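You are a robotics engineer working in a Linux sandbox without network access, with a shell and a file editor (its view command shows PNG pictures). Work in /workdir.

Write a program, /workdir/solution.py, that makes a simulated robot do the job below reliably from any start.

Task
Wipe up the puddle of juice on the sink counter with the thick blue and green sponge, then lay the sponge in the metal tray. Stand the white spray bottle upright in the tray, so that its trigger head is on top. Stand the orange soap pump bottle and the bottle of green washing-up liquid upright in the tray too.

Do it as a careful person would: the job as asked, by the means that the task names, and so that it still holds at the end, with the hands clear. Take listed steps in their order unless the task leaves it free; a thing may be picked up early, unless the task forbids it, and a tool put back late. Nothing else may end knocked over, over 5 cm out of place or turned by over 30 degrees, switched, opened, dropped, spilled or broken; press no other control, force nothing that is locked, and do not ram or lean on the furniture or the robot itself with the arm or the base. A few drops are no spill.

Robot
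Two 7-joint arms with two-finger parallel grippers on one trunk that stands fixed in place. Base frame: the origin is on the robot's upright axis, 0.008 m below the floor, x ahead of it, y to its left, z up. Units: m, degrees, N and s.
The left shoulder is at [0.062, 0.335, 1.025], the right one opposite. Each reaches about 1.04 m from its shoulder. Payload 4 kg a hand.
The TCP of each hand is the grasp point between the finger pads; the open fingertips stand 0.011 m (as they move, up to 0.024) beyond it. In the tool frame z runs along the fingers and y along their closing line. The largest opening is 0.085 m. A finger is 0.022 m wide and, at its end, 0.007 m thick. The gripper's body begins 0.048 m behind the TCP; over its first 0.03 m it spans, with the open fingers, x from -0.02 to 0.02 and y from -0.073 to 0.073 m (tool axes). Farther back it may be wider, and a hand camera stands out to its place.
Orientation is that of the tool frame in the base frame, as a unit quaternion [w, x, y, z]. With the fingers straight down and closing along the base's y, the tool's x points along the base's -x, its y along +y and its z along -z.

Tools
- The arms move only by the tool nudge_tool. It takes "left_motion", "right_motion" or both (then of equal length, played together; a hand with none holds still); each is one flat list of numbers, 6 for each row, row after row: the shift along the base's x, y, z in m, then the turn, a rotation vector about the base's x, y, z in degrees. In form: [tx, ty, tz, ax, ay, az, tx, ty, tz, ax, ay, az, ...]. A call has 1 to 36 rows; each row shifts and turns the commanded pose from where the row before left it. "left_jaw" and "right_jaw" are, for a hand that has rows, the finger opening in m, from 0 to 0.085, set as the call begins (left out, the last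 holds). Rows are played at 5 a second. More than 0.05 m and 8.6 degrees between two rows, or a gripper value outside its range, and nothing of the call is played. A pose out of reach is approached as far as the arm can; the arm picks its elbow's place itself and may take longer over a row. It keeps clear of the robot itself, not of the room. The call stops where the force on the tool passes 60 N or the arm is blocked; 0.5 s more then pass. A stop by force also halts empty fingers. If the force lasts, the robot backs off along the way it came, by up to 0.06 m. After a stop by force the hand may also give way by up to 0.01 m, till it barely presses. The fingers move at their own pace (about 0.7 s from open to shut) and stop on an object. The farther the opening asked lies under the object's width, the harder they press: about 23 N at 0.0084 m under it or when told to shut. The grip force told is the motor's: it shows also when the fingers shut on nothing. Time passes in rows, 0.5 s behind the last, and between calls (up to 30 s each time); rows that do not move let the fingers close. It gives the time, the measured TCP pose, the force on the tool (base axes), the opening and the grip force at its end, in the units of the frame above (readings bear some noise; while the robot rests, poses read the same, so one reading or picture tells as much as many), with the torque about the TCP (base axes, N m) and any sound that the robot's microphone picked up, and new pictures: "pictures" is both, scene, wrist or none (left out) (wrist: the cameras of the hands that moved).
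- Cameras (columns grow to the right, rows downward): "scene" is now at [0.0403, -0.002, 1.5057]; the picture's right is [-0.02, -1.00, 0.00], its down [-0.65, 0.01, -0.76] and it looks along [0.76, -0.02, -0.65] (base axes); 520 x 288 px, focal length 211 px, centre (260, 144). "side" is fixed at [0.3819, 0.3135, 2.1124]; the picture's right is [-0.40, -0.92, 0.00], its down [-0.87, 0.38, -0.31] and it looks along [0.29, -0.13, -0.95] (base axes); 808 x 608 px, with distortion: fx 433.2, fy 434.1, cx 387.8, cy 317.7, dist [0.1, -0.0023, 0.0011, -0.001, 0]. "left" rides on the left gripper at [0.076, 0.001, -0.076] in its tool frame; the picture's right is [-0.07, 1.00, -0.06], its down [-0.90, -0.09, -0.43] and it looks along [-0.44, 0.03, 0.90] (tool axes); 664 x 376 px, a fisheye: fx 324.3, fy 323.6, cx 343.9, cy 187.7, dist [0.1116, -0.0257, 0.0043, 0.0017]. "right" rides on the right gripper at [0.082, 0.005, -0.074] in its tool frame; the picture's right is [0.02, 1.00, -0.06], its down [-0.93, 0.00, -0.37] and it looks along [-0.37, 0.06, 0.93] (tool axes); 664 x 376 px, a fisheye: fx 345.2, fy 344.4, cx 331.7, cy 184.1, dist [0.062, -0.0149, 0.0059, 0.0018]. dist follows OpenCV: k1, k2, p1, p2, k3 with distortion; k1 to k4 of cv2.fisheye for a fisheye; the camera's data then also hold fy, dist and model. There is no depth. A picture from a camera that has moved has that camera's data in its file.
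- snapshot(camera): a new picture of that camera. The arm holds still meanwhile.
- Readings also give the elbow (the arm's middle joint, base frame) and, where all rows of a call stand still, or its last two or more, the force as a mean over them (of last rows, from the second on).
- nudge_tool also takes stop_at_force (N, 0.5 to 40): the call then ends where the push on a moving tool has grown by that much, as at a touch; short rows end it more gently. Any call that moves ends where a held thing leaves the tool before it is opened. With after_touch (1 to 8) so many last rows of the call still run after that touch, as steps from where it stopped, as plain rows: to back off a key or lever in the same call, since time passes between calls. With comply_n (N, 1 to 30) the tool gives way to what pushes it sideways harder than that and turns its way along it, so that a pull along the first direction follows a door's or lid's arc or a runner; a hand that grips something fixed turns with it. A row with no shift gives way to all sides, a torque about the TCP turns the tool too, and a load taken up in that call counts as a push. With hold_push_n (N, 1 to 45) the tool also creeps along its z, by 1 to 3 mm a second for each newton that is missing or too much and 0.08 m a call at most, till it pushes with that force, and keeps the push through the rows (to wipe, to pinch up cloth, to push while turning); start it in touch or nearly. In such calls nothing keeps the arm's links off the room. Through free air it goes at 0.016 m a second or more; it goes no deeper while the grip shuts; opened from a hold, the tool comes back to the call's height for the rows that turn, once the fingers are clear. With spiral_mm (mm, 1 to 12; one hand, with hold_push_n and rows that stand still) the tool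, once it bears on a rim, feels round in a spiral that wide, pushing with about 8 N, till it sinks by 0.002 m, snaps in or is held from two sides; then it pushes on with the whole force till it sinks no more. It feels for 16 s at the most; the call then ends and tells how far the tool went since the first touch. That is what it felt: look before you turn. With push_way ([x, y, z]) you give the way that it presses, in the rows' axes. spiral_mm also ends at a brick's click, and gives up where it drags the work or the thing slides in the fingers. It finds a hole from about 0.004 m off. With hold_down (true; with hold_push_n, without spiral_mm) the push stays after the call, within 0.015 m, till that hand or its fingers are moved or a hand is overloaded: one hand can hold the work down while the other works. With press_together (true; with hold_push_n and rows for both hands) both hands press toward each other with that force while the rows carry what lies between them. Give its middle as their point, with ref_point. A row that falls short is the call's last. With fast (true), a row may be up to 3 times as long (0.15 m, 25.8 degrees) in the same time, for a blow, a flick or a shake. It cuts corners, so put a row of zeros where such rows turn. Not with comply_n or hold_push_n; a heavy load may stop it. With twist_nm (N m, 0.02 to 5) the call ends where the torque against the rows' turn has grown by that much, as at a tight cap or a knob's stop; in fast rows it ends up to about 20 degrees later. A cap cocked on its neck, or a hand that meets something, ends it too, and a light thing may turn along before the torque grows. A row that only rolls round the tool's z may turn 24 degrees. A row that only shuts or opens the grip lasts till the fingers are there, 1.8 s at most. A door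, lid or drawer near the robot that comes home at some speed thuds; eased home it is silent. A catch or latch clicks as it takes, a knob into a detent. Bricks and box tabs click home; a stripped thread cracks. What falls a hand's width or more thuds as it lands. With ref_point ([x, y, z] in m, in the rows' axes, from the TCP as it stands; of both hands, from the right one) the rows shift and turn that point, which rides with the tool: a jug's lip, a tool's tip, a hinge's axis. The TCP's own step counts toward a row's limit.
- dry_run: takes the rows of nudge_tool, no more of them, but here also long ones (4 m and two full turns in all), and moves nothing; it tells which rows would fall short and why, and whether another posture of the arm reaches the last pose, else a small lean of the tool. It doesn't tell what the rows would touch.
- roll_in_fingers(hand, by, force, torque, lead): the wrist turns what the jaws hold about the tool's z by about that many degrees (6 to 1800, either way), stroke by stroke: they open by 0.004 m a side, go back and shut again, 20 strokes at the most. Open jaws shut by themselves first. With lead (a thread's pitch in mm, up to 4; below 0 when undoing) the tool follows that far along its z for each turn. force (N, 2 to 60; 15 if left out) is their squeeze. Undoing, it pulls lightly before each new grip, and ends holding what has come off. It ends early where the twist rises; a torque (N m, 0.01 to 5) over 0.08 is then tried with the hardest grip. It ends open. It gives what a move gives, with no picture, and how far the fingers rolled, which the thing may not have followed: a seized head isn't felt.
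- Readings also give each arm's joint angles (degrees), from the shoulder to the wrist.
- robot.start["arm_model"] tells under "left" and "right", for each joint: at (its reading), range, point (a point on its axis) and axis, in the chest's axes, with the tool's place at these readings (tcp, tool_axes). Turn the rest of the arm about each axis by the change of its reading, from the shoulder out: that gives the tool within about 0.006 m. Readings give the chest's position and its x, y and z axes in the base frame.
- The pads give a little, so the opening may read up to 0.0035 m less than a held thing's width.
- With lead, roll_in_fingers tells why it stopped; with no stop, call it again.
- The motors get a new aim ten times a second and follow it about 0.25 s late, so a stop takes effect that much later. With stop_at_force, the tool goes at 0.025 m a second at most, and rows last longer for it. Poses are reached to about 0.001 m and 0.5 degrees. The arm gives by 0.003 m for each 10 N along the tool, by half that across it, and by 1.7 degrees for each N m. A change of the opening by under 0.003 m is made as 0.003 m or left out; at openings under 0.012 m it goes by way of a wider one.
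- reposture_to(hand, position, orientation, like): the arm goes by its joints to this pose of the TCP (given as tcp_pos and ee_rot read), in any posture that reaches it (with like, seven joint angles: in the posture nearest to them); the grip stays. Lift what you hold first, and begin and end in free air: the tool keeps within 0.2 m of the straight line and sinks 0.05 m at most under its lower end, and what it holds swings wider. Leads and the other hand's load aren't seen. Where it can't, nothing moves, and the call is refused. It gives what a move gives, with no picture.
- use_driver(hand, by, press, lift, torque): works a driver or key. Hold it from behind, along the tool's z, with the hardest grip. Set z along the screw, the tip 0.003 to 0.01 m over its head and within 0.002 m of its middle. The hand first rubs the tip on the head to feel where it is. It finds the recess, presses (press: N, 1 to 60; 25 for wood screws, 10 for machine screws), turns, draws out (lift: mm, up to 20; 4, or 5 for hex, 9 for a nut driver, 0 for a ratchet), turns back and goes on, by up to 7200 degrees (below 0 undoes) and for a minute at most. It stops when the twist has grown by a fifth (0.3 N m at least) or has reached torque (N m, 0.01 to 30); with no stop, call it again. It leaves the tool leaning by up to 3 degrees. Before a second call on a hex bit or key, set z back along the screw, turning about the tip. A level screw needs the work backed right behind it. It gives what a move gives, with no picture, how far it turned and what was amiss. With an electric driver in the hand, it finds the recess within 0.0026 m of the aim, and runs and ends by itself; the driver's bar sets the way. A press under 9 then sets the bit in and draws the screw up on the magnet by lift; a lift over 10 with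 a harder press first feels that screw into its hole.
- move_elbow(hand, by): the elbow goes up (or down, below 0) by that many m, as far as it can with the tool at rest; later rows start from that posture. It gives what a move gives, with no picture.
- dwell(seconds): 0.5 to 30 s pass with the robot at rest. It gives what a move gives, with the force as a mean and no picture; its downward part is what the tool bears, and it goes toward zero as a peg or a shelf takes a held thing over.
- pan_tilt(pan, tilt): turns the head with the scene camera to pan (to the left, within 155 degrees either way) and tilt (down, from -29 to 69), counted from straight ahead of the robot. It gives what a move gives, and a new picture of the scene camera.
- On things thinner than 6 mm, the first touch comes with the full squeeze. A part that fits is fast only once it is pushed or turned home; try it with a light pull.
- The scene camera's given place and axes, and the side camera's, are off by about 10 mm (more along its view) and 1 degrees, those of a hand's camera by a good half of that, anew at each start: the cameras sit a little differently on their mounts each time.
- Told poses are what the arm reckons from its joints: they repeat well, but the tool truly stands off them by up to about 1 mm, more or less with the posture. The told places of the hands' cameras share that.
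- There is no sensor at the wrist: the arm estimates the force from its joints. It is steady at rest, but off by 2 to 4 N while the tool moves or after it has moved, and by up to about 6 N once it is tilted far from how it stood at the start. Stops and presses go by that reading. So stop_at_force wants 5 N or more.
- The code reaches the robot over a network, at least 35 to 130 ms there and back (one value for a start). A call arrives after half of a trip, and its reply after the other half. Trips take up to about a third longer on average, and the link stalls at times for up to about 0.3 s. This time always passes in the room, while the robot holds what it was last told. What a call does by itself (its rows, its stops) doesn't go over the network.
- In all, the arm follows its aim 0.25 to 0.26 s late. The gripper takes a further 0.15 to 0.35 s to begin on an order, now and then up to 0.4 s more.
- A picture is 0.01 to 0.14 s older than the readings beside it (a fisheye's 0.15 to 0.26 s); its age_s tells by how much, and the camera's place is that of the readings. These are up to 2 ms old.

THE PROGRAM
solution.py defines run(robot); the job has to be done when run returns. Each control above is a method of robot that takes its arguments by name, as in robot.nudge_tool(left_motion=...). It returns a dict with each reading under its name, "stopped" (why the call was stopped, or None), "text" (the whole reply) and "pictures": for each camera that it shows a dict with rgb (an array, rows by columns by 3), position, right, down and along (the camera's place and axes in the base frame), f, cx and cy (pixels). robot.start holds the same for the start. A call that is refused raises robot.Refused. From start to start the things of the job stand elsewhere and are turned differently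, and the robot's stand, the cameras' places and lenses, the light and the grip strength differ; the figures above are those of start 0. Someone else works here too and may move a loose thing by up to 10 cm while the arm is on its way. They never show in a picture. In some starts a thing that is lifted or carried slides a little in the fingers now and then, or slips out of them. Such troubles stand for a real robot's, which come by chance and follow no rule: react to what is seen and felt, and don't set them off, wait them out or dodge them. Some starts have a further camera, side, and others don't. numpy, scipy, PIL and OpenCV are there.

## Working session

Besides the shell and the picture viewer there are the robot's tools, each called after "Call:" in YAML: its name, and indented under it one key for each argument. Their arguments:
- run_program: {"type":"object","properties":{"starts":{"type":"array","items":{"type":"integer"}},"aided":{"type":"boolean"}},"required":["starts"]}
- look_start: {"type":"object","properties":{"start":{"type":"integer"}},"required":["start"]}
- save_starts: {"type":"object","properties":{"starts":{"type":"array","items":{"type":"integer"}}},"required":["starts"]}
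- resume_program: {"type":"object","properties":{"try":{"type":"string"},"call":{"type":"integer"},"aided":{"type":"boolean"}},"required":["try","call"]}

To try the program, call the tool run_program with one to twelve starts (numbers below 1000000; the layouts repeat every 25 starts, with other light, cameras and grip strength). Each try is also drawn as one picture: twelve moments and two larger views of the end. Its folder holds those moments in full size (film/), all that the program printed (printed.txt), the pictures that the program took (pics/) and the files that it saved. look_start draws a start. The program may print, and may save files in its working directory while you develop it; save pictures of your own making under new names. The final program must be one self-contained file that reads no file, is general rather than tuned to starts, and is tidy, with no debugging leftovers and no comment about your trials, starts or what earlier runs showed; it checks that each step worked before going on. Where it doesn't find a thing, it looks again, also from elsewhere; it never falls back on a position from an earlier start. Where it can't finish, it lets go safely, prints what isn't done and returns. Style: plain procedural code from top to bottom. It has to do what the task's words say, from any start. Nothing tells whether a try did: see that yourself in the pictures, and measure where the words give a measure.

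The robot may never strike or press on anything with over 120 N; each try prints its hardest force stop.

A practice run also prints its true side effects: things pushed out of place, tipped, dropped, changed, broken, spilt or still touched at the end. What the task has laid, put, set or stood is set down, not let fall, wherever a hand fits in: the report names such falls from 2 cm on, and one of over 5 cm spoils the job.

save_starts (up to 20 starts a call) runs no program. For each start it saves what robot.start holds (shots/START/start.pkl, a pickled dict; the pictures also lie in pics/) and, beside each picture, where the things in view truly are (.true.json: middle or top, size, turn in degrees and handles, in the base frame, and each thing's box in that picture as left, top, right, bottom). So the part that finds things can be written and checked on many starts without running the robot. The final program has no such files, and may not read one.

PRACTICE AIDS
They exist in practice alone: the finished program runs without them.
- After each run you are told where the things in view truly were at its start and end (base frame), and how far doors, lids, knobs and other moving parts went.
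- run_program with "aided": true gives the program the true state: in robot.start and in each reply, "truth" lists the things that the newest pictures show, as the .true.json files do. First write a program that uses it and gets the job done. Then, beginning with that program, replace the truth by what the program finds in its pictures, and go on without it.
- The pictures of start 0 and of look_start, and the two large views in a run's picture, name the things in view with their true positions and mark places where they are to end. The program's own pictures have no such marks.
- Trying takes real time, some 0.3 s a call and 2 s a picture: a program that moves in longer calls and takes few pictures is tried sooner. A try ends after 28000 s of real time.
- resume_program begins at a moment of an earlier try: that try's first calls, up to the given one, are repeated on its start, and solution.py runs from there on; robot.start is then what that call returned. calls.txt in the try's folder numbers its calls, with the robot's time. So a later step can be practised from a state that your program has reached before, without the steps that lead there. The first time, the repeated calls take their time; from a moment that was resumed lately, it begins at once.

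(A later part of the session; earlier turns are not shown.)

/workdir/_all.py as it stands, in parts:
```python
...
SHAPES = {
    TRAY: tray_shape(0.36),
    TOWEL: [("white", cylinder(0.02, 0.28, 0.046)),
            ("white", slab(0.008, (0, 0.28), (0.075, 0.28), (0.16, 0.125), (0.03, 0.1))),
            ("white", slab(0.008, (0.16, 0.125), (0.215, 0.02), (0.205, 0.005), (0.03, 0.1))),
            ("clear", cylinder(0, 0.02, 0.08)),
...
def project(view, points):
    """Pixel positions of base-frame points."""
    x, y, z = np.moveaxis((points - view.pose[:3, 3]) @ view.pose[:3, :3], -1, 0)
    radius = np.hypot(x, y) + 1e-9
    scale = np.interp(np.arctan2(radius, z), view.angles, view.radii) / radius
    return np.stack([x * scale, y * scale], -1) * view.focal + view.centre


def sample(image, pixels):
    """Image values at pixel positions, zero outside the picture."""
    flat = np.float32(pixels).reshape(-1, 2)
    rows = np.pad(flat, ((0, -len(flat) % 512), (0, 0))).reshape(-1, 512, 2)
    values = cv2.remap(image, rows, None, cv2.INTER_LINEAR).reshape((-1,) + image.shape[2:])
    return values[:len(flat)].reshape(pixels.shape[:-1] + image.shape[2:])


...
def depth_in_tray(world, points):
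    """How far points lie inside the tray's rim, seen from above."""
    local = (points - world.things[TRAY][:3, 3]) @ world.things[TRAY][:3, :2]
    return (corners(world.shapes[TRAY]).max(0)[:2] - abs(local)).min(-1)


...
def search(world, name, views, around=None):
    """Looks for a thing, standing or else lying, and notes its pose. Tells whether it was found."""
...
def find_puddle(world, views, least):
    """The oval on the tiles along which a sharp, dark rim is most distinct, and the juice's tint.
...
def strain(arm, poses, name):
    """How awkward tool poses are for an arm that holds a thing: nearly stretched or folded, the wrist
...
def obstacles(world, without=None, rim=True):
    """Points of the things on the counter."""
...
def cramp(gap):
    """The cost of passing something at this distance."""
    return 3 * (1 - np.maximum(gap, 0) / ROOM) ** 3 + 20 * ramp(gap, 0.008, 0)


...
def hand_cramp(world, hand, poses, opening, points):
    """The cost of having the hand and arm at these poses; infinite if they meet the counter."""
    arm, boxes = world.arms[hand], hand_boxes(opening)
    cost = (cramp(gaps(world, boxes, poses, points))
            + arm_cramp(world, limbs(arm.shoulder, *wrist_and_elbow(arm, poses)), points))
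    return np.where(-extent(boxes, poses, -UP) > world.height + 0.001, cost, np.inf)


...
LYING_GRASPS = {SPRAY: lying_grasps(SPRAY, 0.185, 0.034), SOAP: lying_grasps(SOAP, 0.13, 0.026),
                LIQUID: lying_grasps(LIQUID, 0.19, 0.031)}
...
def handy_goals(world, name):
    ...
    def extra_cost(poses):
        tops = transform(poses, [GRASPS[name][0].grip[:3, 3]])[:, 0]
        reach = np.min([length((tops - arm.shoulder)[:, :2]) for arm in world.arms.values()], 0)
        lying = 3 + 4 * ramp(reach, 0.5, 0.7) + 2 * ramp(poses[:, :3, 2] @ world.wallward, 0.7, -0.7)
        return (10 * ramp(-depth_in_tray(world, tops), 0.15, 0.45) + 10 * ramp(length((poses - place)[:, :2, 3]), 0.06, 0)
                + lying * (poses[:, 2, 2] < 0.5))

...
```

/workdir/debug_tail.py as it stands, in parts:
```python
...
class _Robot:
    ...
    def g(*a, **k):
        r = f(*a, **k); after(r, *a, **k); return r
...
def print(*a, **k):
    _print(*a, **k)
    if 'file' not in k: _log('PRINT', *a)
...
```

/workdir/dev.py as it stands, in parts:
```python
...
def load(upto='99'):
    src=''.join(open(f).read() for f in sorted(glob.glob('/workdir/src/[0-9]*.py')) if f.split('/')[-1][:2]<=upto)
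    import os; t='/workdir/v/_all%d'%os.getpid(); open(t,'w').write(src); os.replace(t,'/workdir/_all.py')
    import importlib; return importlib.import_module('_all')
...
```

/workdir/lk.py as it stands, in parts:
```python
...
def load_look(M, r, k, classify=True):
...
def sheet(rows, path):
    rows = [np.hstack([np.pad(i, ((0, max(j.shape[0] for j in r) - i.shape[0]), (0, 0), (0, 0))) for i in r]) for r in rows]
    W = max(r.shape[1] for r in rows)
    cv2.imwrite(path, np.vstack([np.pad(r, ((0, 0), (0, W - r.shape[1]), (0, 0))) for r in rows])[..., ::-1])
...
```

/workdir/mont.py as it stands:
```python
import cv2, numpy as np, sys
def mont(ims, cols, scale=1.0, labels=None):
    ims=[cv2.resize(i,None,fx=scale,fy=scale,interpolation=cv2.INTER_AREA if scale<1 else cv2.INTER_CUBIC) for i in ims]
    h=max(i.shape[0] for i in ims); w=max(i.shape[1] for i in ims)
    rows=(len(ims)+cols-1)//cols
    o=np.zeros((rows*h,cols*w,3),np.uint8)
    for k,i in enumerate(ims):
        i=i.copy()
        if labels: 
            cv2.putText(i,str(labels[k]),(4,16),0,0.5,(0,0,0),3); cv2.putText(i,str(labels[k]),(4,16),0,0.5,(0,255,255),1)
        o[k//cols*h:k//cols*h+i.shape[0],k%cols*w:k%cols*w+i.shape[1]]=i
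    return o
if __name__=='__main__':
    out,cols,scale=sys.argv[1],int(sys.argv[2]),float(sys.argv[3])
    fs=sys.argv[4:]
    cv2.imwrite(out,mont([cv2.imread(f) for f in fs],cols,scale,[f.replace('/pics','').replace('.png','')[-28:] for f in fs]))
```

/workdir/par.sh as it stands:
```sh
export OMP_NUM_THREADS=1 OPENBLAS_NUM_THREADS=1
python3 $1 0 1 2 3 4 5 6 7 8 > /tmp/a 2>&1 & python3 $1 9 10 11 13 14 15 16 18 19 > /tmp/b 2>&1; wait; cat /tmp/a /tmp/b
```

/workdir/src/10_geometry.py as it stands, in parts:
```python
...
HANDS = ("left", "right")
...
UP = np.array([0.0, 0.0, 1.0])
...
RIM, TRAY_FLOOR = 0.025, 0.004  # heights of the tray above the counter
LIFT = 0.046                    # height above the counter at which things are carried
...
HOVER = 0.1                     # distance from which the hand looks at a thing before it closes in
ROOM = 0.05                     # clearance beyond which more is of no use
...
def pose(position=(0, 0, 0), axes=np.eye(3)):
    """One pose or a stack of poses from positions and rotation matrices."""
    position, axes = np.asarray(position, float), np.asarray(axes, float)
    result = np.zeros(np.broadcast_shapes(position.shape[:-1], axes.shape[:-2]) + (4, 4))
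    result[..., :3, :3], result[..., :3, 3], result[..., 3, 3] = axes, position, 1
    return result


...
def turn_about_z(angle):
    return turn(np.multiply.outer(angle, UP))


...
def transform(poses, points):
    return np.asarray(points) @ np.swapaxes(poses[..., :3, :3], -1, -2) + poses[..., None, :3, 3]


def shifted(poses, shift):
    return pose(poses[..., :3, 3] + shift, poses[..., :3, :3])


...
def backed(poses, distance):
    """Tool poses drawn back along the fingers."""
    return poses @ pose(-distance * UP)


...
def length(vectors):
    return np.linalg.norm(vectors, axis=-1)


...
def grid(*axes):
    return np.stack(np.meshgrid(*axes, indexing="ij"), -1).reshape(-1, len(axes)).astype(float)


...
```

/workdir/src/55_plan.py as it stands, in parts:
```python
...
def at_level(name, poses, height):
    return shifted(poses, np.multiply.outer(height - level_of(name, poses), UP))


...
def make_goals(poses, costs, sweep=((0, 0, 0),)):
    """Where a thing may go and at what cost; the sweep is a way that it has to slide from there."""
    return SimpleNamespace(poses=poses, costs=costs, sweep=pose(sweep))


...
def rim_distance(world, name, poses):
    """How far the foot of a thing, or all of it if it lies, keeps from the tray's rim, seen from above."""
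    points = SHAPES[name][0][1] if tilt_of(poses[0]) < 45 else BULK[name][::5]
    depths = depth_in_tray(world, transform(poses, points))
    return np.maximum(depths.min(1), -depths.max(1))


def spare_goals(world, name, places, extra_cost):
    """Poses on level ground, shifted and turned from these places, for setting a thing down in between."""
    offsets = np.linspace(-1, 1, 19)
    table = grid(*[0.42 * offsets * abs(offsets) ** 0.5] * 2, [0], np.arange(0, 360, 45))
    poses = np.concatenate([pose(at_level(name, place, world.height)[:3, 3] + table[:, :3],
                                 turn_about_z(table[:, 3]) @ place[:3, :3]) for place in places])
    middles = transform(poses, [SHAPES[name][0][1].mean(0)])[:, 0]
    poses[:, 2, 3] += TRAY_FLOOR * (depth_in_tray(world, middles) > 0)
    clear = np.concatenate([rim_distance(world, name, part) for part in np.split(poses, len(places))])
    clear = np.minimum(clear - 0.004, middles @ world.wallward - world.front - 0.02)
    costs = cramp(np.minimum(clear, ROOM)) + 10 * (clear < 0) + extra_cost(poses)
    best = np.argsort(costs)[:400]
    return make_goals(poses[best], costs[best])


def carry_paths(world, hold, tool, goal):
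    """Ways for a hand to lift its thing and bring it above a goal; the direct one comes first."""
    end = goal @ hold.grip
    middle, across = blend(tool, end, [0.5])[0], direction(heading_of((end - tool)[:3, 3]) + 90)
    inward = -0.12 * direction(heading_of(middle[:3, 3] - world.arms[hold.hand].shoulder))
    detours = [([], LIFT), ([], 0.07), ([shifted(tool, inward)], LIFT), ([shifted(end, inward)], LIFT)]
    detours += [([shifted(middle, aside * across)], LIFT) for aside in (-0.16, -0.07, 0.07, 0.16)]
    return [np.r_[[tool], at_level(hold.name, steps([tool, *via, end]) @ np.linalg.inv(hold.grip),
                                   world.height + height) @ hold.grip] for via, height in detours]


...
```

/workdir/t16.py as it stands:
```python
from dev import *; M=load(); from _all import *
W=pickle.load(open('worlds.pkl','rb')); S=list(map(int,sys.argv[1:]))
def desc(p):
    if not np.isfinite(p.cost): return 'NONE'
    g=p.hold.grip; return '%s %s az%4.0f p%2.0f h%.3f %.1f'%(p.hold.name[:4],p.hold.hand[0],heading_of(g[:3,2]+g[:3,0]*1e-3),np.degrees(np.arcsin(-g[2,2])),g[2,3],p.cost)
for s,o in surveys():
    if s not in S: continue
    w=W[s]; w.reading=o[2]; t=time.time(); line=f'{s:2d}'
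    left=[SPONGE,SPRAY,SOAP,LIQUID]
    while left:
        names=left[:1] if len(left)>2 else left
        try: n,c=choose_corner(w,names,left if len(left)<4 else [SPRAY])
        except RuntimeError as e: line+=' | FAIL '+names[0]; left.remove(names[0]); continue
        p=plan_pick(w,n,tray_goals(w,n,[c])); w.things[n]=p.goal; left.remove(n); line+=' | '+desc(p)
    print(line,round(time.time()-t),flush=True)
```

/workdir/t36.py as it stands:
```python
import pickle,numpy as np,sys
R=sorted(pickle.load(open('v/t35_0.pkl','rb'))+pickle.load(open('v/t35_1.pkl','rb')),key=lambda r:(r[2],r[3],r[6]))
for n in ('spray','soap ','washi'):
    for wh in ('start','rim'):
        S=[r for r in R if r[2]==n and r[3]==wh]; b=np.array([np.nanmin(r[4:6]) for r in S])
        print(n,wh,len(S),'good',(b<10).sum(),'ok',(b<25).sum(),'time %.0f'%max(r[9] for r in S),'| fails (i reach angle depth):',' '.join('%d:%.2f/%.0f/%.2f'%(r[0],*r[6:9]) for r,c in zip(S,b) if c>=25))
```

```bash
cd /workdir && export OMP_NUM_THREADS=1 OPENBLAS_NUM_THREADS=1; cat > t37.py <<'E'
from dev import *; M=load(); from _all import *
cases=pickle.load(open('lying.pkl','rb'))
print({n:len(g) for n,g in LYING_GRASPS.items()})
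for i in map(int,sys.argv[1:]):
    r,n,where,w=cases[i]; place=w.things[n]; points=obstacles(w,n); ch=LYING_GRASPS[n]
    arr=place@np.array([g.arrival for g in ch]); G=handy_goals(w,n)
    print(i,r,n,where,'goals',len(G.costs),'lying',(G.poses[:,2,2]<0.5).sum(),'cost',G.costs.min().round(1),G.costs.max().round(1))
    for hand in HANDS:
        arm=w.arms[hand]; st=np.stack([arr,backed(arr,HOVER),shifted(arr,LIFT*UP)],1)
        s=strain(arm,st,n).max(1); ok=np.isfinite(s)
        c=np.array([hand_cramp(w,hand,t[:2],g.opening,points).max() if o else np.inf for t,g,o in zip(st,ch,ok)])
        least=np.array([np.min(G.costs+strain(arm,G.poses@g.grip,n)) if np.isfinite(x) else np.inf for g,x in zip(ch,c)])
        k=np.argmin(s+c+least)
        print('  ',hand,'reachable',ok.sum(),'off counter',np.isfinite(c).sum(),'cramp<10',(c<10).sum(),'with goal',np.isfinite(least).sum(),'best',np.round([s[k],c[k],least[k]],1))
E
python3 t37.py 26 50 74 97 33 98 116 57 21 71 35 118 5 60 107 30 73 111 88
```

```text
{'spray bottle': 80, 'soap bottle': 164, 'washing-up liquid': 182}
26 15:17 soap bottle start goals 400 lying 0 cost 0.0 0.0
   left reachable 0 off counter 0 cramp<10 0 with goal 0 best [inf inf inf]
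   right reachable 14 off counter 0 cramp<10 0 with goal 0 best [inf inf inf]
50 17:25 soap bottle start goals 400 lying 0 cost 0.0 0.0
   left reachable 22 off counter 0 cramp<10 0 with goal 0 best [inf inf inf]
   right reachable 0 off counter 0 cramp<10 0 with goal 0 best [inf inf inf]
74 17:29 soap bottle start goals 400 lying 0 cost 0.0 0.1
   left reachable 6 off counter 6 cramp<10 6 with goal 0 best [ 0.  0. inf]
   right reachable 0 off counter 0 cramp<10 0 with goal 0 best [inf inf inf]
97 17:33 soap bottle start goals 400 lying 0 cost 0.0 0.0
   left reachable 0 off counter 0 cramp<10 0 with goal 0 best [inf inf inf]
   right reachable 6 off counter 0 cramp<10 0 with goal 0 best [inf inf inf]
33 15:18 soap bottle rim goals 400 lying 0 cost 0.0 0.0
   left reachable 20 off counter 5 cramp<10 5 with goal 0 best [inf inf inf]
   right reachable 0 off counter 0 cramp<10 0 with goal 0 best [inf inf inf]
98 17:33 soap bottle rim goals 400 lying 0 cost 0.0 0.0
   left reachable 1 off counter 0 cramp<10 0 with goal 0 best [inf inf inf]
   right reachable 13 off counter 0 cramp<10 0 with goal 0 best [inf inf inf]
116 17:36 soap bottle rim goals 400 lying 0 cost 0.0 0.0
   left reachable 0 off counter 0 cramp<10 0 with goal 0 best [inf inf inf]
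   right reachable 11 off counter 3 cramp<10 0 with goal 0 best [inf inf inf]
57 17:26 soap bottle rim goals 400 lying 0 cost 0.0 0.0
   left reachable 0 off counter 0 cramp<10 0 with goal 0 best [inf inf inf]
   right reachable 12 off counter 12 cramp<10 9 with goal 0 best [ 0.  0. inf]
21 15:16 soap bottle rim goals 400 lying 0 cost 0.0 0.0
   left reachable 16 off counter 0 cramp<10 0 with goal 0 best [inf inf inf]
   right reachable 0 off counter 0 cramp<10 0 with goal 0 best [inf inf inf]
71 17:28 washing-up liquid rim goals 400 lying 0 cost 0.0 0.2
   left reachable 11 off counter 7 cramp<10 7 with goal 0 best [ 0. inf inf]
   right reachable 0 off counter 0 cramp<10 0 with goal 0 best [inf inf inf]
35 15:18 washing-up liquid rim goals 400 lying 0 cost 0.0 0.0
   left reachable 7 off counter 3 cramp<10 0 with goal 0 best [inf inf inf]
   right reachable 0 off counter 0 cramp<10 0 with goal 0 best [inf inf inf]
118 17:36 washing-up liquid rim goals 400 lying 0 cost 0.0 0.0
   left reachable 0 off counter 0 cramp<10 0 with goal 0 best [inf inf inf]
   right reachable 10 off counter 7 cramp<10 5 with goal 0 best [inf inf inf]
5 15:13 washing-up liquid rim goals 400 lying 0 cost 0.0 0.0
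   left reachable 4 off counter 2 cramp<10 2 with goal 0 best [inf inf inf]
   right reachable 0 off counter 0 cramp<10 0 with goal 0 best [inf inf inf]
60 17:27 spray bottle start goals 400 lying 0 cost 0.0 2.6
   left reachable 1 off counter 1 cramp<10 1 with goal 0 best [10.2  0.   inf]
   right reachable 21 off counter 21 cramp<10 21 with goal 0 best [ 0.  0. inf]
107 17:35 spray bottle start goals 400 lying 0 cost 0.0 1.1
   left reachable 0 off counter 0 cramp<10 0 with goal 0 best [inf inf inf]
   right reachable 21 off counter 21 cramp<10 21 with goal 0 best [ 0.  0. inf]
30 15:18 spray bottle start goals 400 lying 0 cost 0.0 1.6
   left reachable 0 off counter 0 cramp<10 0 with goal 0 best [inf inf inf]
   right reachable 5 off counter 5 cramp<10 5 with goal 0 best [inf inf inf]
73 17:29 spray bottle rim goals 400 lying 0 cost 0.0 0.8
   left reachable 3 off counter 3 cramp<10 3 with goal 0 best [10.4  0.8  inf]
   right reachable 15 off counter 15 cramp<10 15 with goal 0 best [0.  0.8 inf]
111 17:35 washing-up liquid start goals 400 lying 0 cost 0.0 0.1
   left reachable 4 off counter 2 cramp<10 2 with goal 0 best [inf inf inf]
   right reachable 0 off counter 0 cramp<10 0 with goal 0 best [inf inf inf]
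88 17:31 washing-up liquid start goals 400 lying 0 cost 0.0 0.0
   left reachable 0 off counter 0 cramp<10 0 with goal 0 best [inf inf inf]
   right reachable 0 off counter 0 cramp<10 0 with goal 0 best [inf inf inf]
```

```bash
cd /workdir && export OMP_NUM_THREADS=1 OPENBLAS_NUM_THREADS=1; python3 - <<'E'
import re
p='src/55_plan.py'; s=open(p).read()
old=s[s.index('def spare_goals'):s.index('def carry_paths')]
new='''def spare_goals(world, name, places, extra_cost):
    """Poses on level ground, shifted and turned from these places, for setting a thing down in between."""
    offsets = np.linspace(-1, 1, 19)
    table, kept = grid(*[0.42 * offsets * abs(offsets) ** 0.5] * 2, [0], np.arange(0, 360, 45)), []
    for place in places:
        poses = pose(at_level(name, place, world.height)[:3, 3] + table[:, :3],
                     turn_about_z(table[:, 3]) @ place[:3, :3])
        middles = transform(poses, [SHAPES[name][0][1].mean(0)])[:, 0]
        poses[:, 2, 3] += TRAY_FLOOR * (depth_in_tray(world, middles) > 0)
        clear = np.minimum(rim_distance(world, name, poses) - 0.004, middles @ world.wallward - world.front - 0.02)
        costs = cramp(np.minimum(clear, ROOM)) + 10 * (clear < 0) + extra_cost(poses)
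        best = np.argsort(costs)[:400]
        kept.append((poses[best], costs[best]))
    return make_goals(*map(np.concatenate, zip(*kept)))


'''
open(p,'w').write(s.replace(old,new))
E
python3 t35.py 0 & python3 t35.py 1; wait; python3 t36.py
```

```text
spray start 20 good 19 ok 20 time 1 | fails (i reach angle depth): 
spray rim 19 good 17 ok 17 time 1 | fails (i reach angle depth): 91:0.92/161/-0.11 49:0.97/167/-0.19
soap  start 20 good 10 ok 12 time 12 | fails (i reach angle depth): 26:0.78/72/-0.30 50:0.82/72/-0.26 97:0.87/66/-0.16 2:0.87/83/-0.10 86:0.87/109/-0.07 16:0.91/102/-0.18 80:0.92/93/-0.23 44:0.96/111/-0.21
soap  rim 20 good 9 ok 10 time 2 | fails (i reach angle depth): 98:0.77/85/-0.17 116:0.78/138/-0.09 21:0.83/82/-0.13 45:0.88/127/-0.14 104:0.92/136/-0.13 3:0.96/122/-0.16 81:0.97/118/-0.18 63:0.97/139/-0.18 51:1.00/141/-0.13 69:1.01/166/-0.19
washi start 20 good 13 ok 13 time 8 | fails (i reach angle depth): 111:0.89/125/-0.07 88:0.92/85/-0.37 105:0.93/154/-0.42 14:0.97/142/-0.26 94:0.99/124/-0.56 10:1.00/147/-0.18 40:1.00/123/-0.37
washi rim 20 good 10 ok 10 time 1 | fails (i reach angle depth): 35:0.80/179/-0.26 5:0.88/118/-0.20 41:0.88/127/-0.26 89:0.90/176/-0.19 53:0.94/165/-0.21 100:0.98/152/-0.18 77:0.98/165/-0.26 83:0.99/171/-0.15 47:1.02/163/-0.23 65:1.02/176/-0.21
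```

```bash
cd /workdir && bash par.sh t16.py
```

```text
 0 | spon l az   0 p70 h0.032 1.9 | spra r az -30 p 8 h0.198 2.4 | soap l az -67 p32 h0.134 2.3 | wash l az -30 p22 h0.193 1.4 39
 1 | spon r az   0 p60 h0.031 1.7 | spra r az 180 p60 h0.259 2.6 | soap r az -97 p32 h0.134 1.3 | wash r az-135 p35 h0.195 1.8 4
 2 | spon l az   0 p70 h0.032 1.6 | spra l az 180 p40 h0.259 1.5 | soap r az 143 p20 h0.133 1.3 | wash l az -30 p22 h0.193 1.7 16
 3 | spon l az   0 p80 h0.032 2.2 | spra r az   0 p50 h0.258 1.3 | soap l az  23 p12 h0.132 1.8 | wash l az -60 p50 h0.196 1.0 5
 4 | spon l az 180 p60 h0.031 2.4 | spra r az 180 p50 h0.258 1.1 | soap l az -97 p32 h0.134 2.0 | wash l az -90 p35 h0.195 1.4 7
 5 | spon l az 180 p70 h0.032 2.4 | spra r az   0 p50 h0.258 1.0 | soap l az 158 p12 h0.132 2.0 | wash l az -75 p50 h0.196 1.0 13
 6 | spon r az 180 p60 h0.031 2.2 | spra r az  45 p 8 h0.197 2.8 | soap r az -52 p20 h0.133 2.6 | wash r az  30 p22 h0.193 2.5 27
 7 | spon l az   0 p70 h0.032 2.3 | spra r az 180 p30 h0.258 2.2 | soap r az -67 p12 h0.132 2.0 | wash l az   0 p12 h0.192 2.0 9
 8 | spon l az   0 p80 h0.032 1.7 | spra r az -15 p 8 h0.198 2.1 | soap r az -82 p20 h0.133 2.0 | wash l az -45 p35 h0.195 1.2 17
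 9 | spon l az   0 p60 h0.031 2.1 | spra r az  45 p 8 h0.197 2.3 | soap r az 173 p20 h0.133 1.4 | wash l az -90 p50 h0.196 1.5 20
10 | spon l az 180 p70 h0.032 3.1 | spra r az 180 p50 h0.258 1.4 | soap l az -82 p12 h0.132 4.3 | wash l az -15 p35 h0.195 1.3 12
11 | spon l az   0 p60 h0.031 2.4 | spra r az   0 p60 h0.259 1.9 | soap r az  68 p12 h0.132 2.7 | wash r az -30 p35 h0.195 1.1 18
13 | spon l az   0 p60 h0.031 2.2 | spra r az 180 p50 h0.258 1.1 | soap l az-142 p32 h0.134 1.3 | wash l az  30 p50 h0.196 1.5 6
14 | spon l az 180 p70 h0.032 2.3 | spra r az   0 p50 h0.258 1.9 | soap r az 143 p20 h0.133 1.8 | wash l az -30 p35 h0.195 1.4 22
15 | spon l az   0 p70 h0.032 2.1 | spra r az   0 p40 h0.257 0.9 | soap l az  23 p12 h0.132 3.0 | wash l az -15 p50 h0.196 1.1 14
16 | spon l az 180 p70 h0.032 2.3 | spra r az 180 p20 h0.257 1.7 | soap l az -22 p12 h0.132 3.8 | wash l az  30 p35 h0.195 1.3 13
18 | spon l az 180 p80 h0.032 2.0 | spra r az 180 p30 h0.258 1.3 | soap l az -52 p32 h0.134 2.0 | wash l az-135 p35 h0.195 1.4 9
19 | spon l az   0 p60 h0.031 1.6 | spra r az -45 p 8 h0.197 3.5 | soap l az  -7 p12 h0.132 2.1 | wash l az 180 p22 h0.193 1.3 11
```

```bash
cd /workdir && for d in runs/01[5-8]_start*; do echo -n "$(basename $d) "; grep -h -E "puddle|redness" $d/log.txt | sed -E 's/ +/ /g' | tr '\n' '|' | cut -c1-230; echo; done; cat brief.sh fn.sh
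```

```text
015_start13  36.7 redness 432 [0.157, 0.172]| 36.7 puddle ([0.613, 0.345, 0.923], 'q 0.90 tint 0.157')| 80.1 redness 431 [0.027, 0.044]|

015_start14  31.7 redness 432 [0.067, 0.078]| 31.7 puddle ([0.689, 0.39, 0.912], 'q 0.90 tint 0.067')| 72.4 redness 432 [0.017, 0.053]| 86.3 redness 432 [0.006, 0.039]|

015_start15  36.8 redness 432 [0.034, 0.046]| 36.8 puddle ([0.628, 0.267, 0.915], 'q 0.88 tint 0.034')| 79.8 redness 432 [-0.026, -0.003]|

015_start16  36.7 redness 432 [0.057, 0.065]| 36.7 puddle ([0.63, 0.407, 0.916], 'q 0.77 tint 0.057')| 78.7 redness 432 [-0.027, -0.004]|

015_start17  30.6 redness 432 [0.082, 0.104]| 30.6 puddle ([0.571, 0.407, 0.917], 'q 0.62 tint 0.082')| 70.0 redness 415 [-0.014, -0.001]|

015_start18  37.2 redness 432 [0.002, 0.012]| 37.2 puddle ([0.232, 0.662, 0.921], 'q 0.52 tint 0.002')| 77.4 redness 432 [0.001, 0.009]|

015_start19  30.7 redness 432 [0.018, 0.028]| 30.7 puddle ([0.672, 0.386, 0.922], 'q 0.75 tint 0.018')| 73.5 redness 432 [-0.029, 0.011]|

015_start37  31.9 redness 432 [0.102, 0.11]| 31.9 puddle ([0.672, 0.287, 0.923], 'q 0.88 tint 0.102')| 74.0 redness 432 [0.016, 0.024]|

016_start0  31.4 redness 432 [0.053, 0.061]| 31.4 puddle ([0.61, 0.381, 0.928], 'q 0.58 tint 0.053')| 72.9 redness 432 [-0.029, -0.004]|

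016_start1  36.6 redness 432 [0.075, 0.083]| 36.6 puddle ([0.712, -0.184, 0.91], 'q 0.92 tint 0.075')| 82.5 redness 432 [-0.029, 0.001]|

016_start2  35.6 redness 432 [0.074, 0.081]| 35.6 puddle ([0.635, 0.331, 0.925], 'q 0.77 tint 0.074')| 81.8 redness 432 [0.013, 0.023]|

016_start3  31.7 redness 432 [0.063, 0.076]| 31.7 puddle ([0.635, 0.347, 0.926], 'q 0.87 tint 0.063')| 78.5 redness 432 [-0.007, 0.012]|

016_start4  35.9 redness 432 [0.066, 0.077]| 35.9 puddle ([0.635, 0.396, 0.918], 'q 0.89 tint 0.066')| 76.8 redness 429 [-0.02, -0.012]|

016_start5  31.4 redness 432 [0.221, 0.235]| 31.4 puddle ([0.643, 0.328, 0.911], 'q 0.72 tint 0.221')| 73.9 redness 432 [0.006, 0.041]|

017_start25  31.9 redness 432 [0.069, 0.077]| 31.9 puddle ([0.608, 0.383, 0.925], 'q 0.79 tint 0.069')| 73.6 redness 432 [-0.007, 0.017]|

017_start26  37.7 redness 432 [0.115, 0.128]| 37.7 puddle ([0.71, -0.184, 0.912], 'q 0.82 tint 0.115')| 81.6 redness 432 [-0.02, 0.011]|

017_start27  35.4 redness 432 [0.23, 0.24]| 35.4 puddle ([0.641, 0.329, 0.924], 'q 0.81 tint 0.230')| 81.6 redness 432 [0.017, 0.024]|

017_start28  32.0 redness 432 [0.122, 0.137]| 32.0 puddle ([0.639, 0.347, 0.925], 'q 0.87 tint 0.122')| 78.8 redness 432 [0.01, 0.048]|

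017_start29  35.5 redness 432 [0.11, 0.119]| 35.5 puddle ([0.634, 0.395, 0.917], 'q 0.83 tint 0.110')| 74.7 redness 432 [-0.0, 0.008]|

017_start30  36.7 redness 432 [0.186, 0.2]| 36.7 puddle ([0.644, 0.329, 0.911], 'q 0.74 tint 0.186')| 78.0 redness 432 [-0.0, 0.01]|

017_start31  31.5 redness 432 [0.132, 0.149]| 31.5 puddle ([0.607, 0.136, 0.919], 'q 0.79 tint 0.132')| 73.9 redness 432 [-0.028, 0.008]|

017_start32  31.8 redness 432 [0.122, 0.136]| 31.8 puddle ([0.651, 0.332, 0.908], 'q 0.82 tint 0.122')| 72.7 redness 427 [0.001, 0.014]|

017_start33  30.5 redness 432 [0.069, 0.076]| 30.5 puddle ([0.606, 0.403, 0.928], 'q 0.56 tint 0.069')| 70.0 redness 432 [0.013, 0.024]|

017_start34  37.4 redness 432 [0.097, 0.112]| 37.4 puddle ([0.614, 0.395, 0.918], 'q 0.85 tint 0.097')| 83.1 redness 432 [-0.011, 0.006]|

017_start35  36.2 redness 432 [0.06, 0.074]| 36.2 puddle ([0.621, 0.353, 0.916], 'q 0.89 tint 0.060')| 78.8 redness 432 [0.007, 0.02]|

017_start36  31.8 redness 432 [0.107, 0.125]| 31.8 puddle ([0.729, -0.161, 0.914], 'q 0.64 tint 0.107')| 75.1 redness 432 [-0.039, 0.003]|

018_start28  32.0 redness 432 [0.122, 0.137]| 32.0 puddle ([0.639, 0.347, 0.925], 'q 0.87 tint 0.122')| 86.0 redness 432 [0.015, 0.044]|

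018_start29  35.5 redness 432 [0.11, 0.119]| 35.5 puddle ([0.634, 0.395, 0.917], 'q 0.83 tint 0.110')| 73.5 redness 432 [0.0, 0.009]|

#!/bin/bash
# brief.sh RUN_PREFIX : the lines that matter
for d in /workdir/runs/$1*; do echo "== $d"; python3 - $d <<'PY'
import sys,re
for l in open(sys.argv[1]+'/log.txt'):
    l=l.rstrip(); m=re.search(r'ERR \[(-?\d+), (-?\d+), (-?\d+)\]',l)
    big=m and max(abs(int(x)) for x in m.groups())>9
    if big or re.search('PRINT|PICK|REFUSED|END|Error|sound|heard|left the|puddle|leant|touched|blocked',l): print(re.sub(r' q \[[^\]]*\]','',l)[:230])
PY
done
L () 
{ 
    grep -v "reloc \|LOOK" runs/$1/log.txt | awk -v a=$2 -v b=$3 '$1>a && $1<b' | sed "s/; the commanded pose.*got//; s/ | before.*//; s/, approached as far as the arm can//" | cut -c1-${4:-250}
}
T () { # T run before after : log around each trouble
  for t in $(grep "PRINT Trouble" runs/$1/log.txt | awk '{print $1}' | uniq | head -${4:-3}); do grep PICK runs/$1/log.txt | awk -v t=$t '$1<t' | tail -1; L $1 $(python3 -c "print($t-$2)") $(python3 -c "print($t+$3)") 330 | sed 's/ q \[[^]]*\]//; s/; the commanded.*one//; s/stop_at_force/saf/' | cut -c1-200; echo; done; }
```

```bash
cd /workdir && export OMP_NUM_THREADS=1 OPENBLAS_NUM_THREADS=1; cat lk.py | head -30; cat > t38.py <<'E'
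from dev import *; M=load(); from _all import *; import lk,re
for r in sys.argv[1:]:
    a,b=r.split(':'); d='runs/%03d_start%s'%(int(a),b); L=open(d+'/log.txt').read().split('\n')
    i=[k for k,l in enumerate(L) if 'redness' in l][1]
    k=int([re.search(r'LOOK (\d+)',l).group(1) for l in L[:i] if 'LOOK' in l][-1]); line=r
    for kk in (k-1,k):
        w,vs,t=lk.load_look(M,r,kk); t0=time.time(); p=find_puddle(w,vs,0.1)
        line+='  | look %d q %.2f dist %.3f (%.1fs)'%(kk,p.q,length(p.outline.mean(0)-w.puddle.outline.mean(0)),time.time()-t0)
    print(line,'first q %.2f'%w.puddle.q,flush=True)
E
python3 t38.py 15:13 15:14 15:15 15:16 15:17 15:18 15:19 15:37 16:0 16:1 16:2 16:3 > /tmp/a & python3 t38.py 17:25 17:26 17:27 17:28 17:29 17:30 17:31 17:32 17:33 17:34 17:35 17:36 > /tmp/b; wait; cat /tmp/a /tmp/b
```

```text
"""Helpers for the look dumps."""
import pickle, glob, sys, cv2, numpy as np
from types import SimpleNamespace
import dev
def run_dir(r):
    return sorted(glob.glob('/workdir/runs/%03d_start%s' % (int(str(r).split(':')[0]), (str(r) + ':*').split(':')[1])))[0]
def load_look(M, r, k, classify=True):
    d = pickle.load(open('%s/look%02d.pkl' % (run_dir(r), int(k)), 'rb'))
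    w = SimpleNamespace(**d['world'])
    vs = []
    for v in d['views']:
        v = SimpleNamespace(**v); v.rgb = cv2.imdecode(v.rgb, 1)
        vs.append(M.classify(w, v) if classify else v)
    tray = w.shapes[M.TRAY]; w.shapes = dict(M.SHAPES); w.shapes[M.TRAY] = M.tray_shape(2 * M.corners(tray)[:, 0].max() + 0.0003)
    return w, vs, d['truth']
def draw(M, w, v, things=None, scale=1, mask=True):
    im = cv2.resize(v.rgb, None, fx=scale, fy=scale, interpolation=cv2.INTER_CUBIC)
    if mask:
        cs, _ = cv2.findContours(cv2.resize(np.uint8(v.hidden), None, fx=scale, fy=scale, interpolation=0), cv2.RETR_LIST, cv2.CHAIN_APPROX_NONE)
        cv2.drawContours(im, cs, -1, (255, 0, 0), 1)
    for n, p in (things or w.things).items():
        for c, pts in w.shapes[n]:
            px = (M.project(v, M.transform(p, pts)) + .5) * scale - .5
            if abs(px).max() < 3000: cv2.polylines(im, [cv2.convexHull(np.int32(np.round(px * 16)))], True, (255, 0, 255), 1, cv2.LINE_AA, 4)
    return im
def sheet(rows, path):
    rows = [np.hstack([np.pad(i, ((0, max(j.shape[0] for j in r) - i.shape[0]), (0, 0), (0, 0))) for i in r]) for r in rows]
    W = max(r.shape[1] for r in rows)
    cv2.imwrite(path, np.vstack([np.pad(r, ((0, 0), (0, W - r.shape[1]), (0, 0))) for r in rows])[..., ::-1])
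if __name__ == '__main__':
15:13  | look 5 q 0.74 dist 0.003 (2.1s)  | look 6 q 0.40 dist 0.004 (2.1s) first q 0.90
15:14  | look 5 q 0.78 dist 0.002 (2.0s)  | look 6 q 0.37 dist 0.097 (1.9s) first q 0.90
15:15  | look 5 q 0.80 dist 0.000 (2.3s)  | look 6 q 0.35 dist 0.197 (2.2s) first q 0.88
15:16  | look 5 q 0.84 dist 0.004 (2.2s)  | look 6 q 0.30 dist 1.449 (2.1s) first q 0.77
15:17  | look 5 q 0.47 dist 0.000 (2.1s)  | look 6 q 0.32 dist 0.552 (2.0s) first q 0.62
15:18  | look 5 q 0.43 dist 0.002 (1.9s)  | look 6 q 0.37 dist 0.126 (1.9s) first q 0.52
15:19  | look 5 q 0.59 dist 0.002 (2.1s)  | look 6 q 0.30 dist 1.081 (2.1s) first q 0.75
15:37  | look 5 q 0.80 dist 0.002 (2.2s)  | look 6 q 0.36 dist 0.021 (2.2s) first q 0.88
16:0  | look 5 q 0.76 dist 0.003 (2.1s)  | look 6 q 0.35 dist 0.709 (2.1s) first q 0.58
16:1  | look 5 q 0.88 dist 0.002 (2.1s)  | look 6 q 0.35 dist 0.548 (2.4s) first q 0.92
16:2  | look 5 q 0.87 dist 0.004 (2.4s)  | look 6 q 0.30 dist 1.373 (2.2s) first q 0.77
16:3  | look 5 q 0.76 dist 0.002 (2.0s)  | look 6 q 0.30 dist 1.091 (1.9s) first q 0.87
17:25  | look 5 q 0.91 dist 0.000 (2.1s)  | look 6 q 0.36 dist 1.081 (2.0s) first q 0.79
17:26  | look 5 q 0.77 dist 0.000 (1.9s)  | look 6 q 0.34 dist 0.561 (1.9s) first q 0.82
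17:27  | look 5 q 0.76 dist 0.000 (2.0s)  | look 6 q 0.33 dist 1.377 (2.0s) first q 0.81
17:28  | look 5 q 0.76 dist 0.002 (2.0s)  | look 6 q 0.32 dist 1.481 (2.2s) first q 0.87
17:29  | look 5 q 0.73 dist 0.004 (2.3s)  | look 6 q 0.38 dist 1.332 (2.0s) first q 0.83
17:30  | look 5 q 0.85 dist 0.004 (2.0s)  | look 6 q 0.36 dist 0.121 (2.1s) first q 0.74
17:31  | look 5 q 0.92 dist 0.000 (2.0s)  | look 6 q 0.27 dist 0.219 (2.0s) first q 0.79
17:32  | look 5 q 0.51 dist 0.003 (2.3s)  | look 6 q 0.37 dist 0.158 (2.0s) first q 0.82
17:33  | look 5 q 0.43 dist 0.006 (1.9s)  | look 6 q 0.34 dist 0.518 (2.1s) first q 0.56
17:34  | look 5 q 0.94 dist 0.002 (2.2s)  | look 6 q 0.36 dist 0.717 (2.1s) first q 0.85
17:35  | look 5 q 0.69 dist 0.002 (2.4s)  | look 6 q 0.31 dist 1.192 (2.4s) first q 0.89
17:36  | look 5 q 0.70 dist 0.003 (2.4s)  | look 6 q 0.31 dist 0.551 (2.0s) first q 0.64
```

```bash
cd /workdir && ls runs/015_start13 runs/015_start13/film | head -70; cat runs/015_start13/printed.txt; cat > t39.py <<'E'
from dev import *; M=load(); from _all import *; import lk,re
rows=[]
for a in sys.argv[1:]:
    r,ks=a.rsplit(':',1); row=[]
    for k in ks.split(','):
        w,vs,t=lk.load_look(M,r,k); m=w.puddle.outline.mean(0)
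        pts=grid(np.arange(0.12,-0.12,-0.001),np.arange(0.12,-0.12,-0.001),[0]).reshape(240,240,3)+m
        row+=[sample(v.rgb,project(v,pts)) for v in vs[:3]]
    rows.append(row)
lk.sheet(rows,'v/lk.png')
E
python3 t39.py 15:13:5,6 15:37:5,6 15:18:5,6 15:14:6,7
```

```text
runs/015_start13:
calls.txt
film
film.png
log.txt
look01.pkl
look02.pkl
look03.pkl
look04.pkl
look05.pkl
look06.pkl
look07.pkl
look08.pkl
look09.pkl
look10.pkl
look11.pkl
look12.pkl
look13.pkl
look14.pkl
look15.pkl
look16.pkl
look17.pkl
look18.pkl
look19.pkl
look20.pkl
look21.pkl
look22.pkl
look23.pkl
look24.pkl
look25.pkl
look26.pkl
look27.pkl
look28.pkl
look29.pkl
look30.pkl
look31.pkl
pics
printed.txt
solution.py

runs/015_start13/film:
00_0s.png
01_28s.png
02_52s.png
03_78s.png
04_95s.png
05_113s.png
06_122s.png
07_146s.png
08_159s.png
09_199s.png
10_225s.png
11_246s.png
Done.
```

View /workdir/v/lk.png

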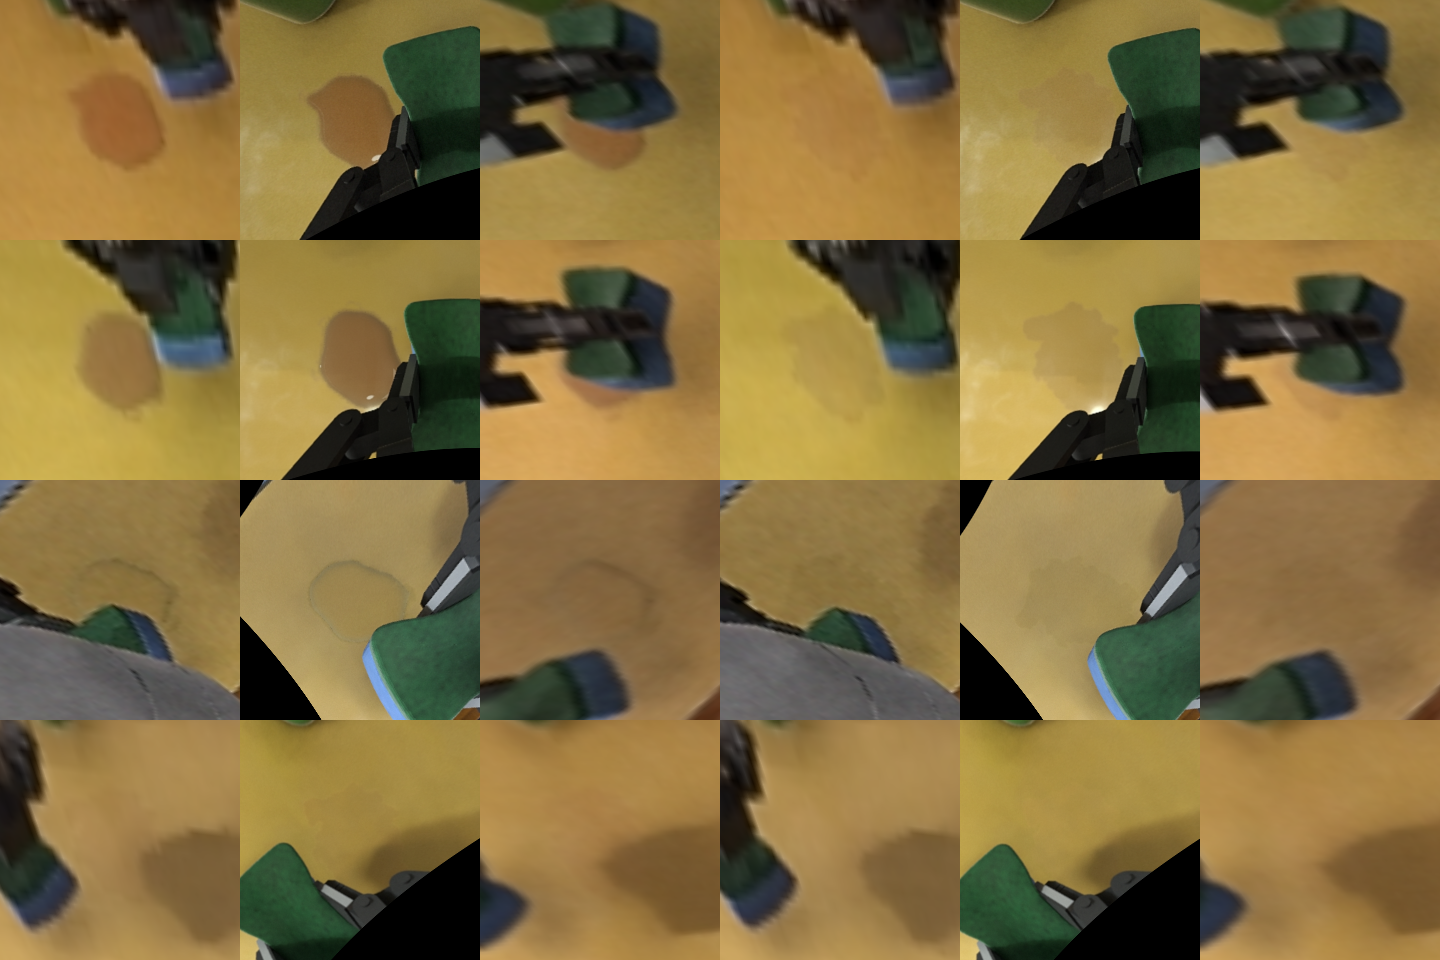

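```bash
cd /workdir && python3 - <<'E'
import json,glob
for f in glob.glob('shots/13/pics/*scene*.true.json'):
    d=json.load(open(f)); print({k:v for k,v in d.items() if k!='things'})
    for o in d['things']: print(o['name'], {k:v for k,v in o.items() if k not in('name','box','corners')} if 'pud' in o['name'] or 'juice' in o['name'] or 'spill' in o['name'] else '')
E
grep LOOK runs/015_start13/log.txt | tr '\n' ' '; python3 t39.py 15:13:6,11 15:13:18,31 15:37:6,11 15:37:18,28
```

```text
{'time_s': 0.0}
sponge 
baking tray 
spray bottle 
hand soap bottle 
washing-up liquid bottle 
spray bottle trigger 
  36.7 LOOK 1 survey h 0.9226 front 0.472 back 1.040   50.0 LOOK 2    52.4 LOOK 3    59.5 LOOK 4    66.1 LOOK 5    80.1 LOOK 6    84.7 LOOK 7    89.2 LOOK 8    94.5 LOOK 9   105.8 LOOK 10   112.9 LOOK 11   115.1 LOOK 12   122.2 LOOK 13   127.2 LOOK 14   131.5 LOOK 15   136.7 LOOK 16   145.8 LOOK 17   156.4 LOOK 18   158.7 LOOK 19   165.6 LOOK 20   173.8 LOOK 21   181.1 LOOK 22   187.4 LOOK 23   199.2 LOOK 24   206.0 LOOK 25   208.8 LOOK 26   215.8 LOOK 27   224.7 LOOK 28   228.9 LOOK 29   234.1 LOOK 30   245.1 LOOK 31  
```

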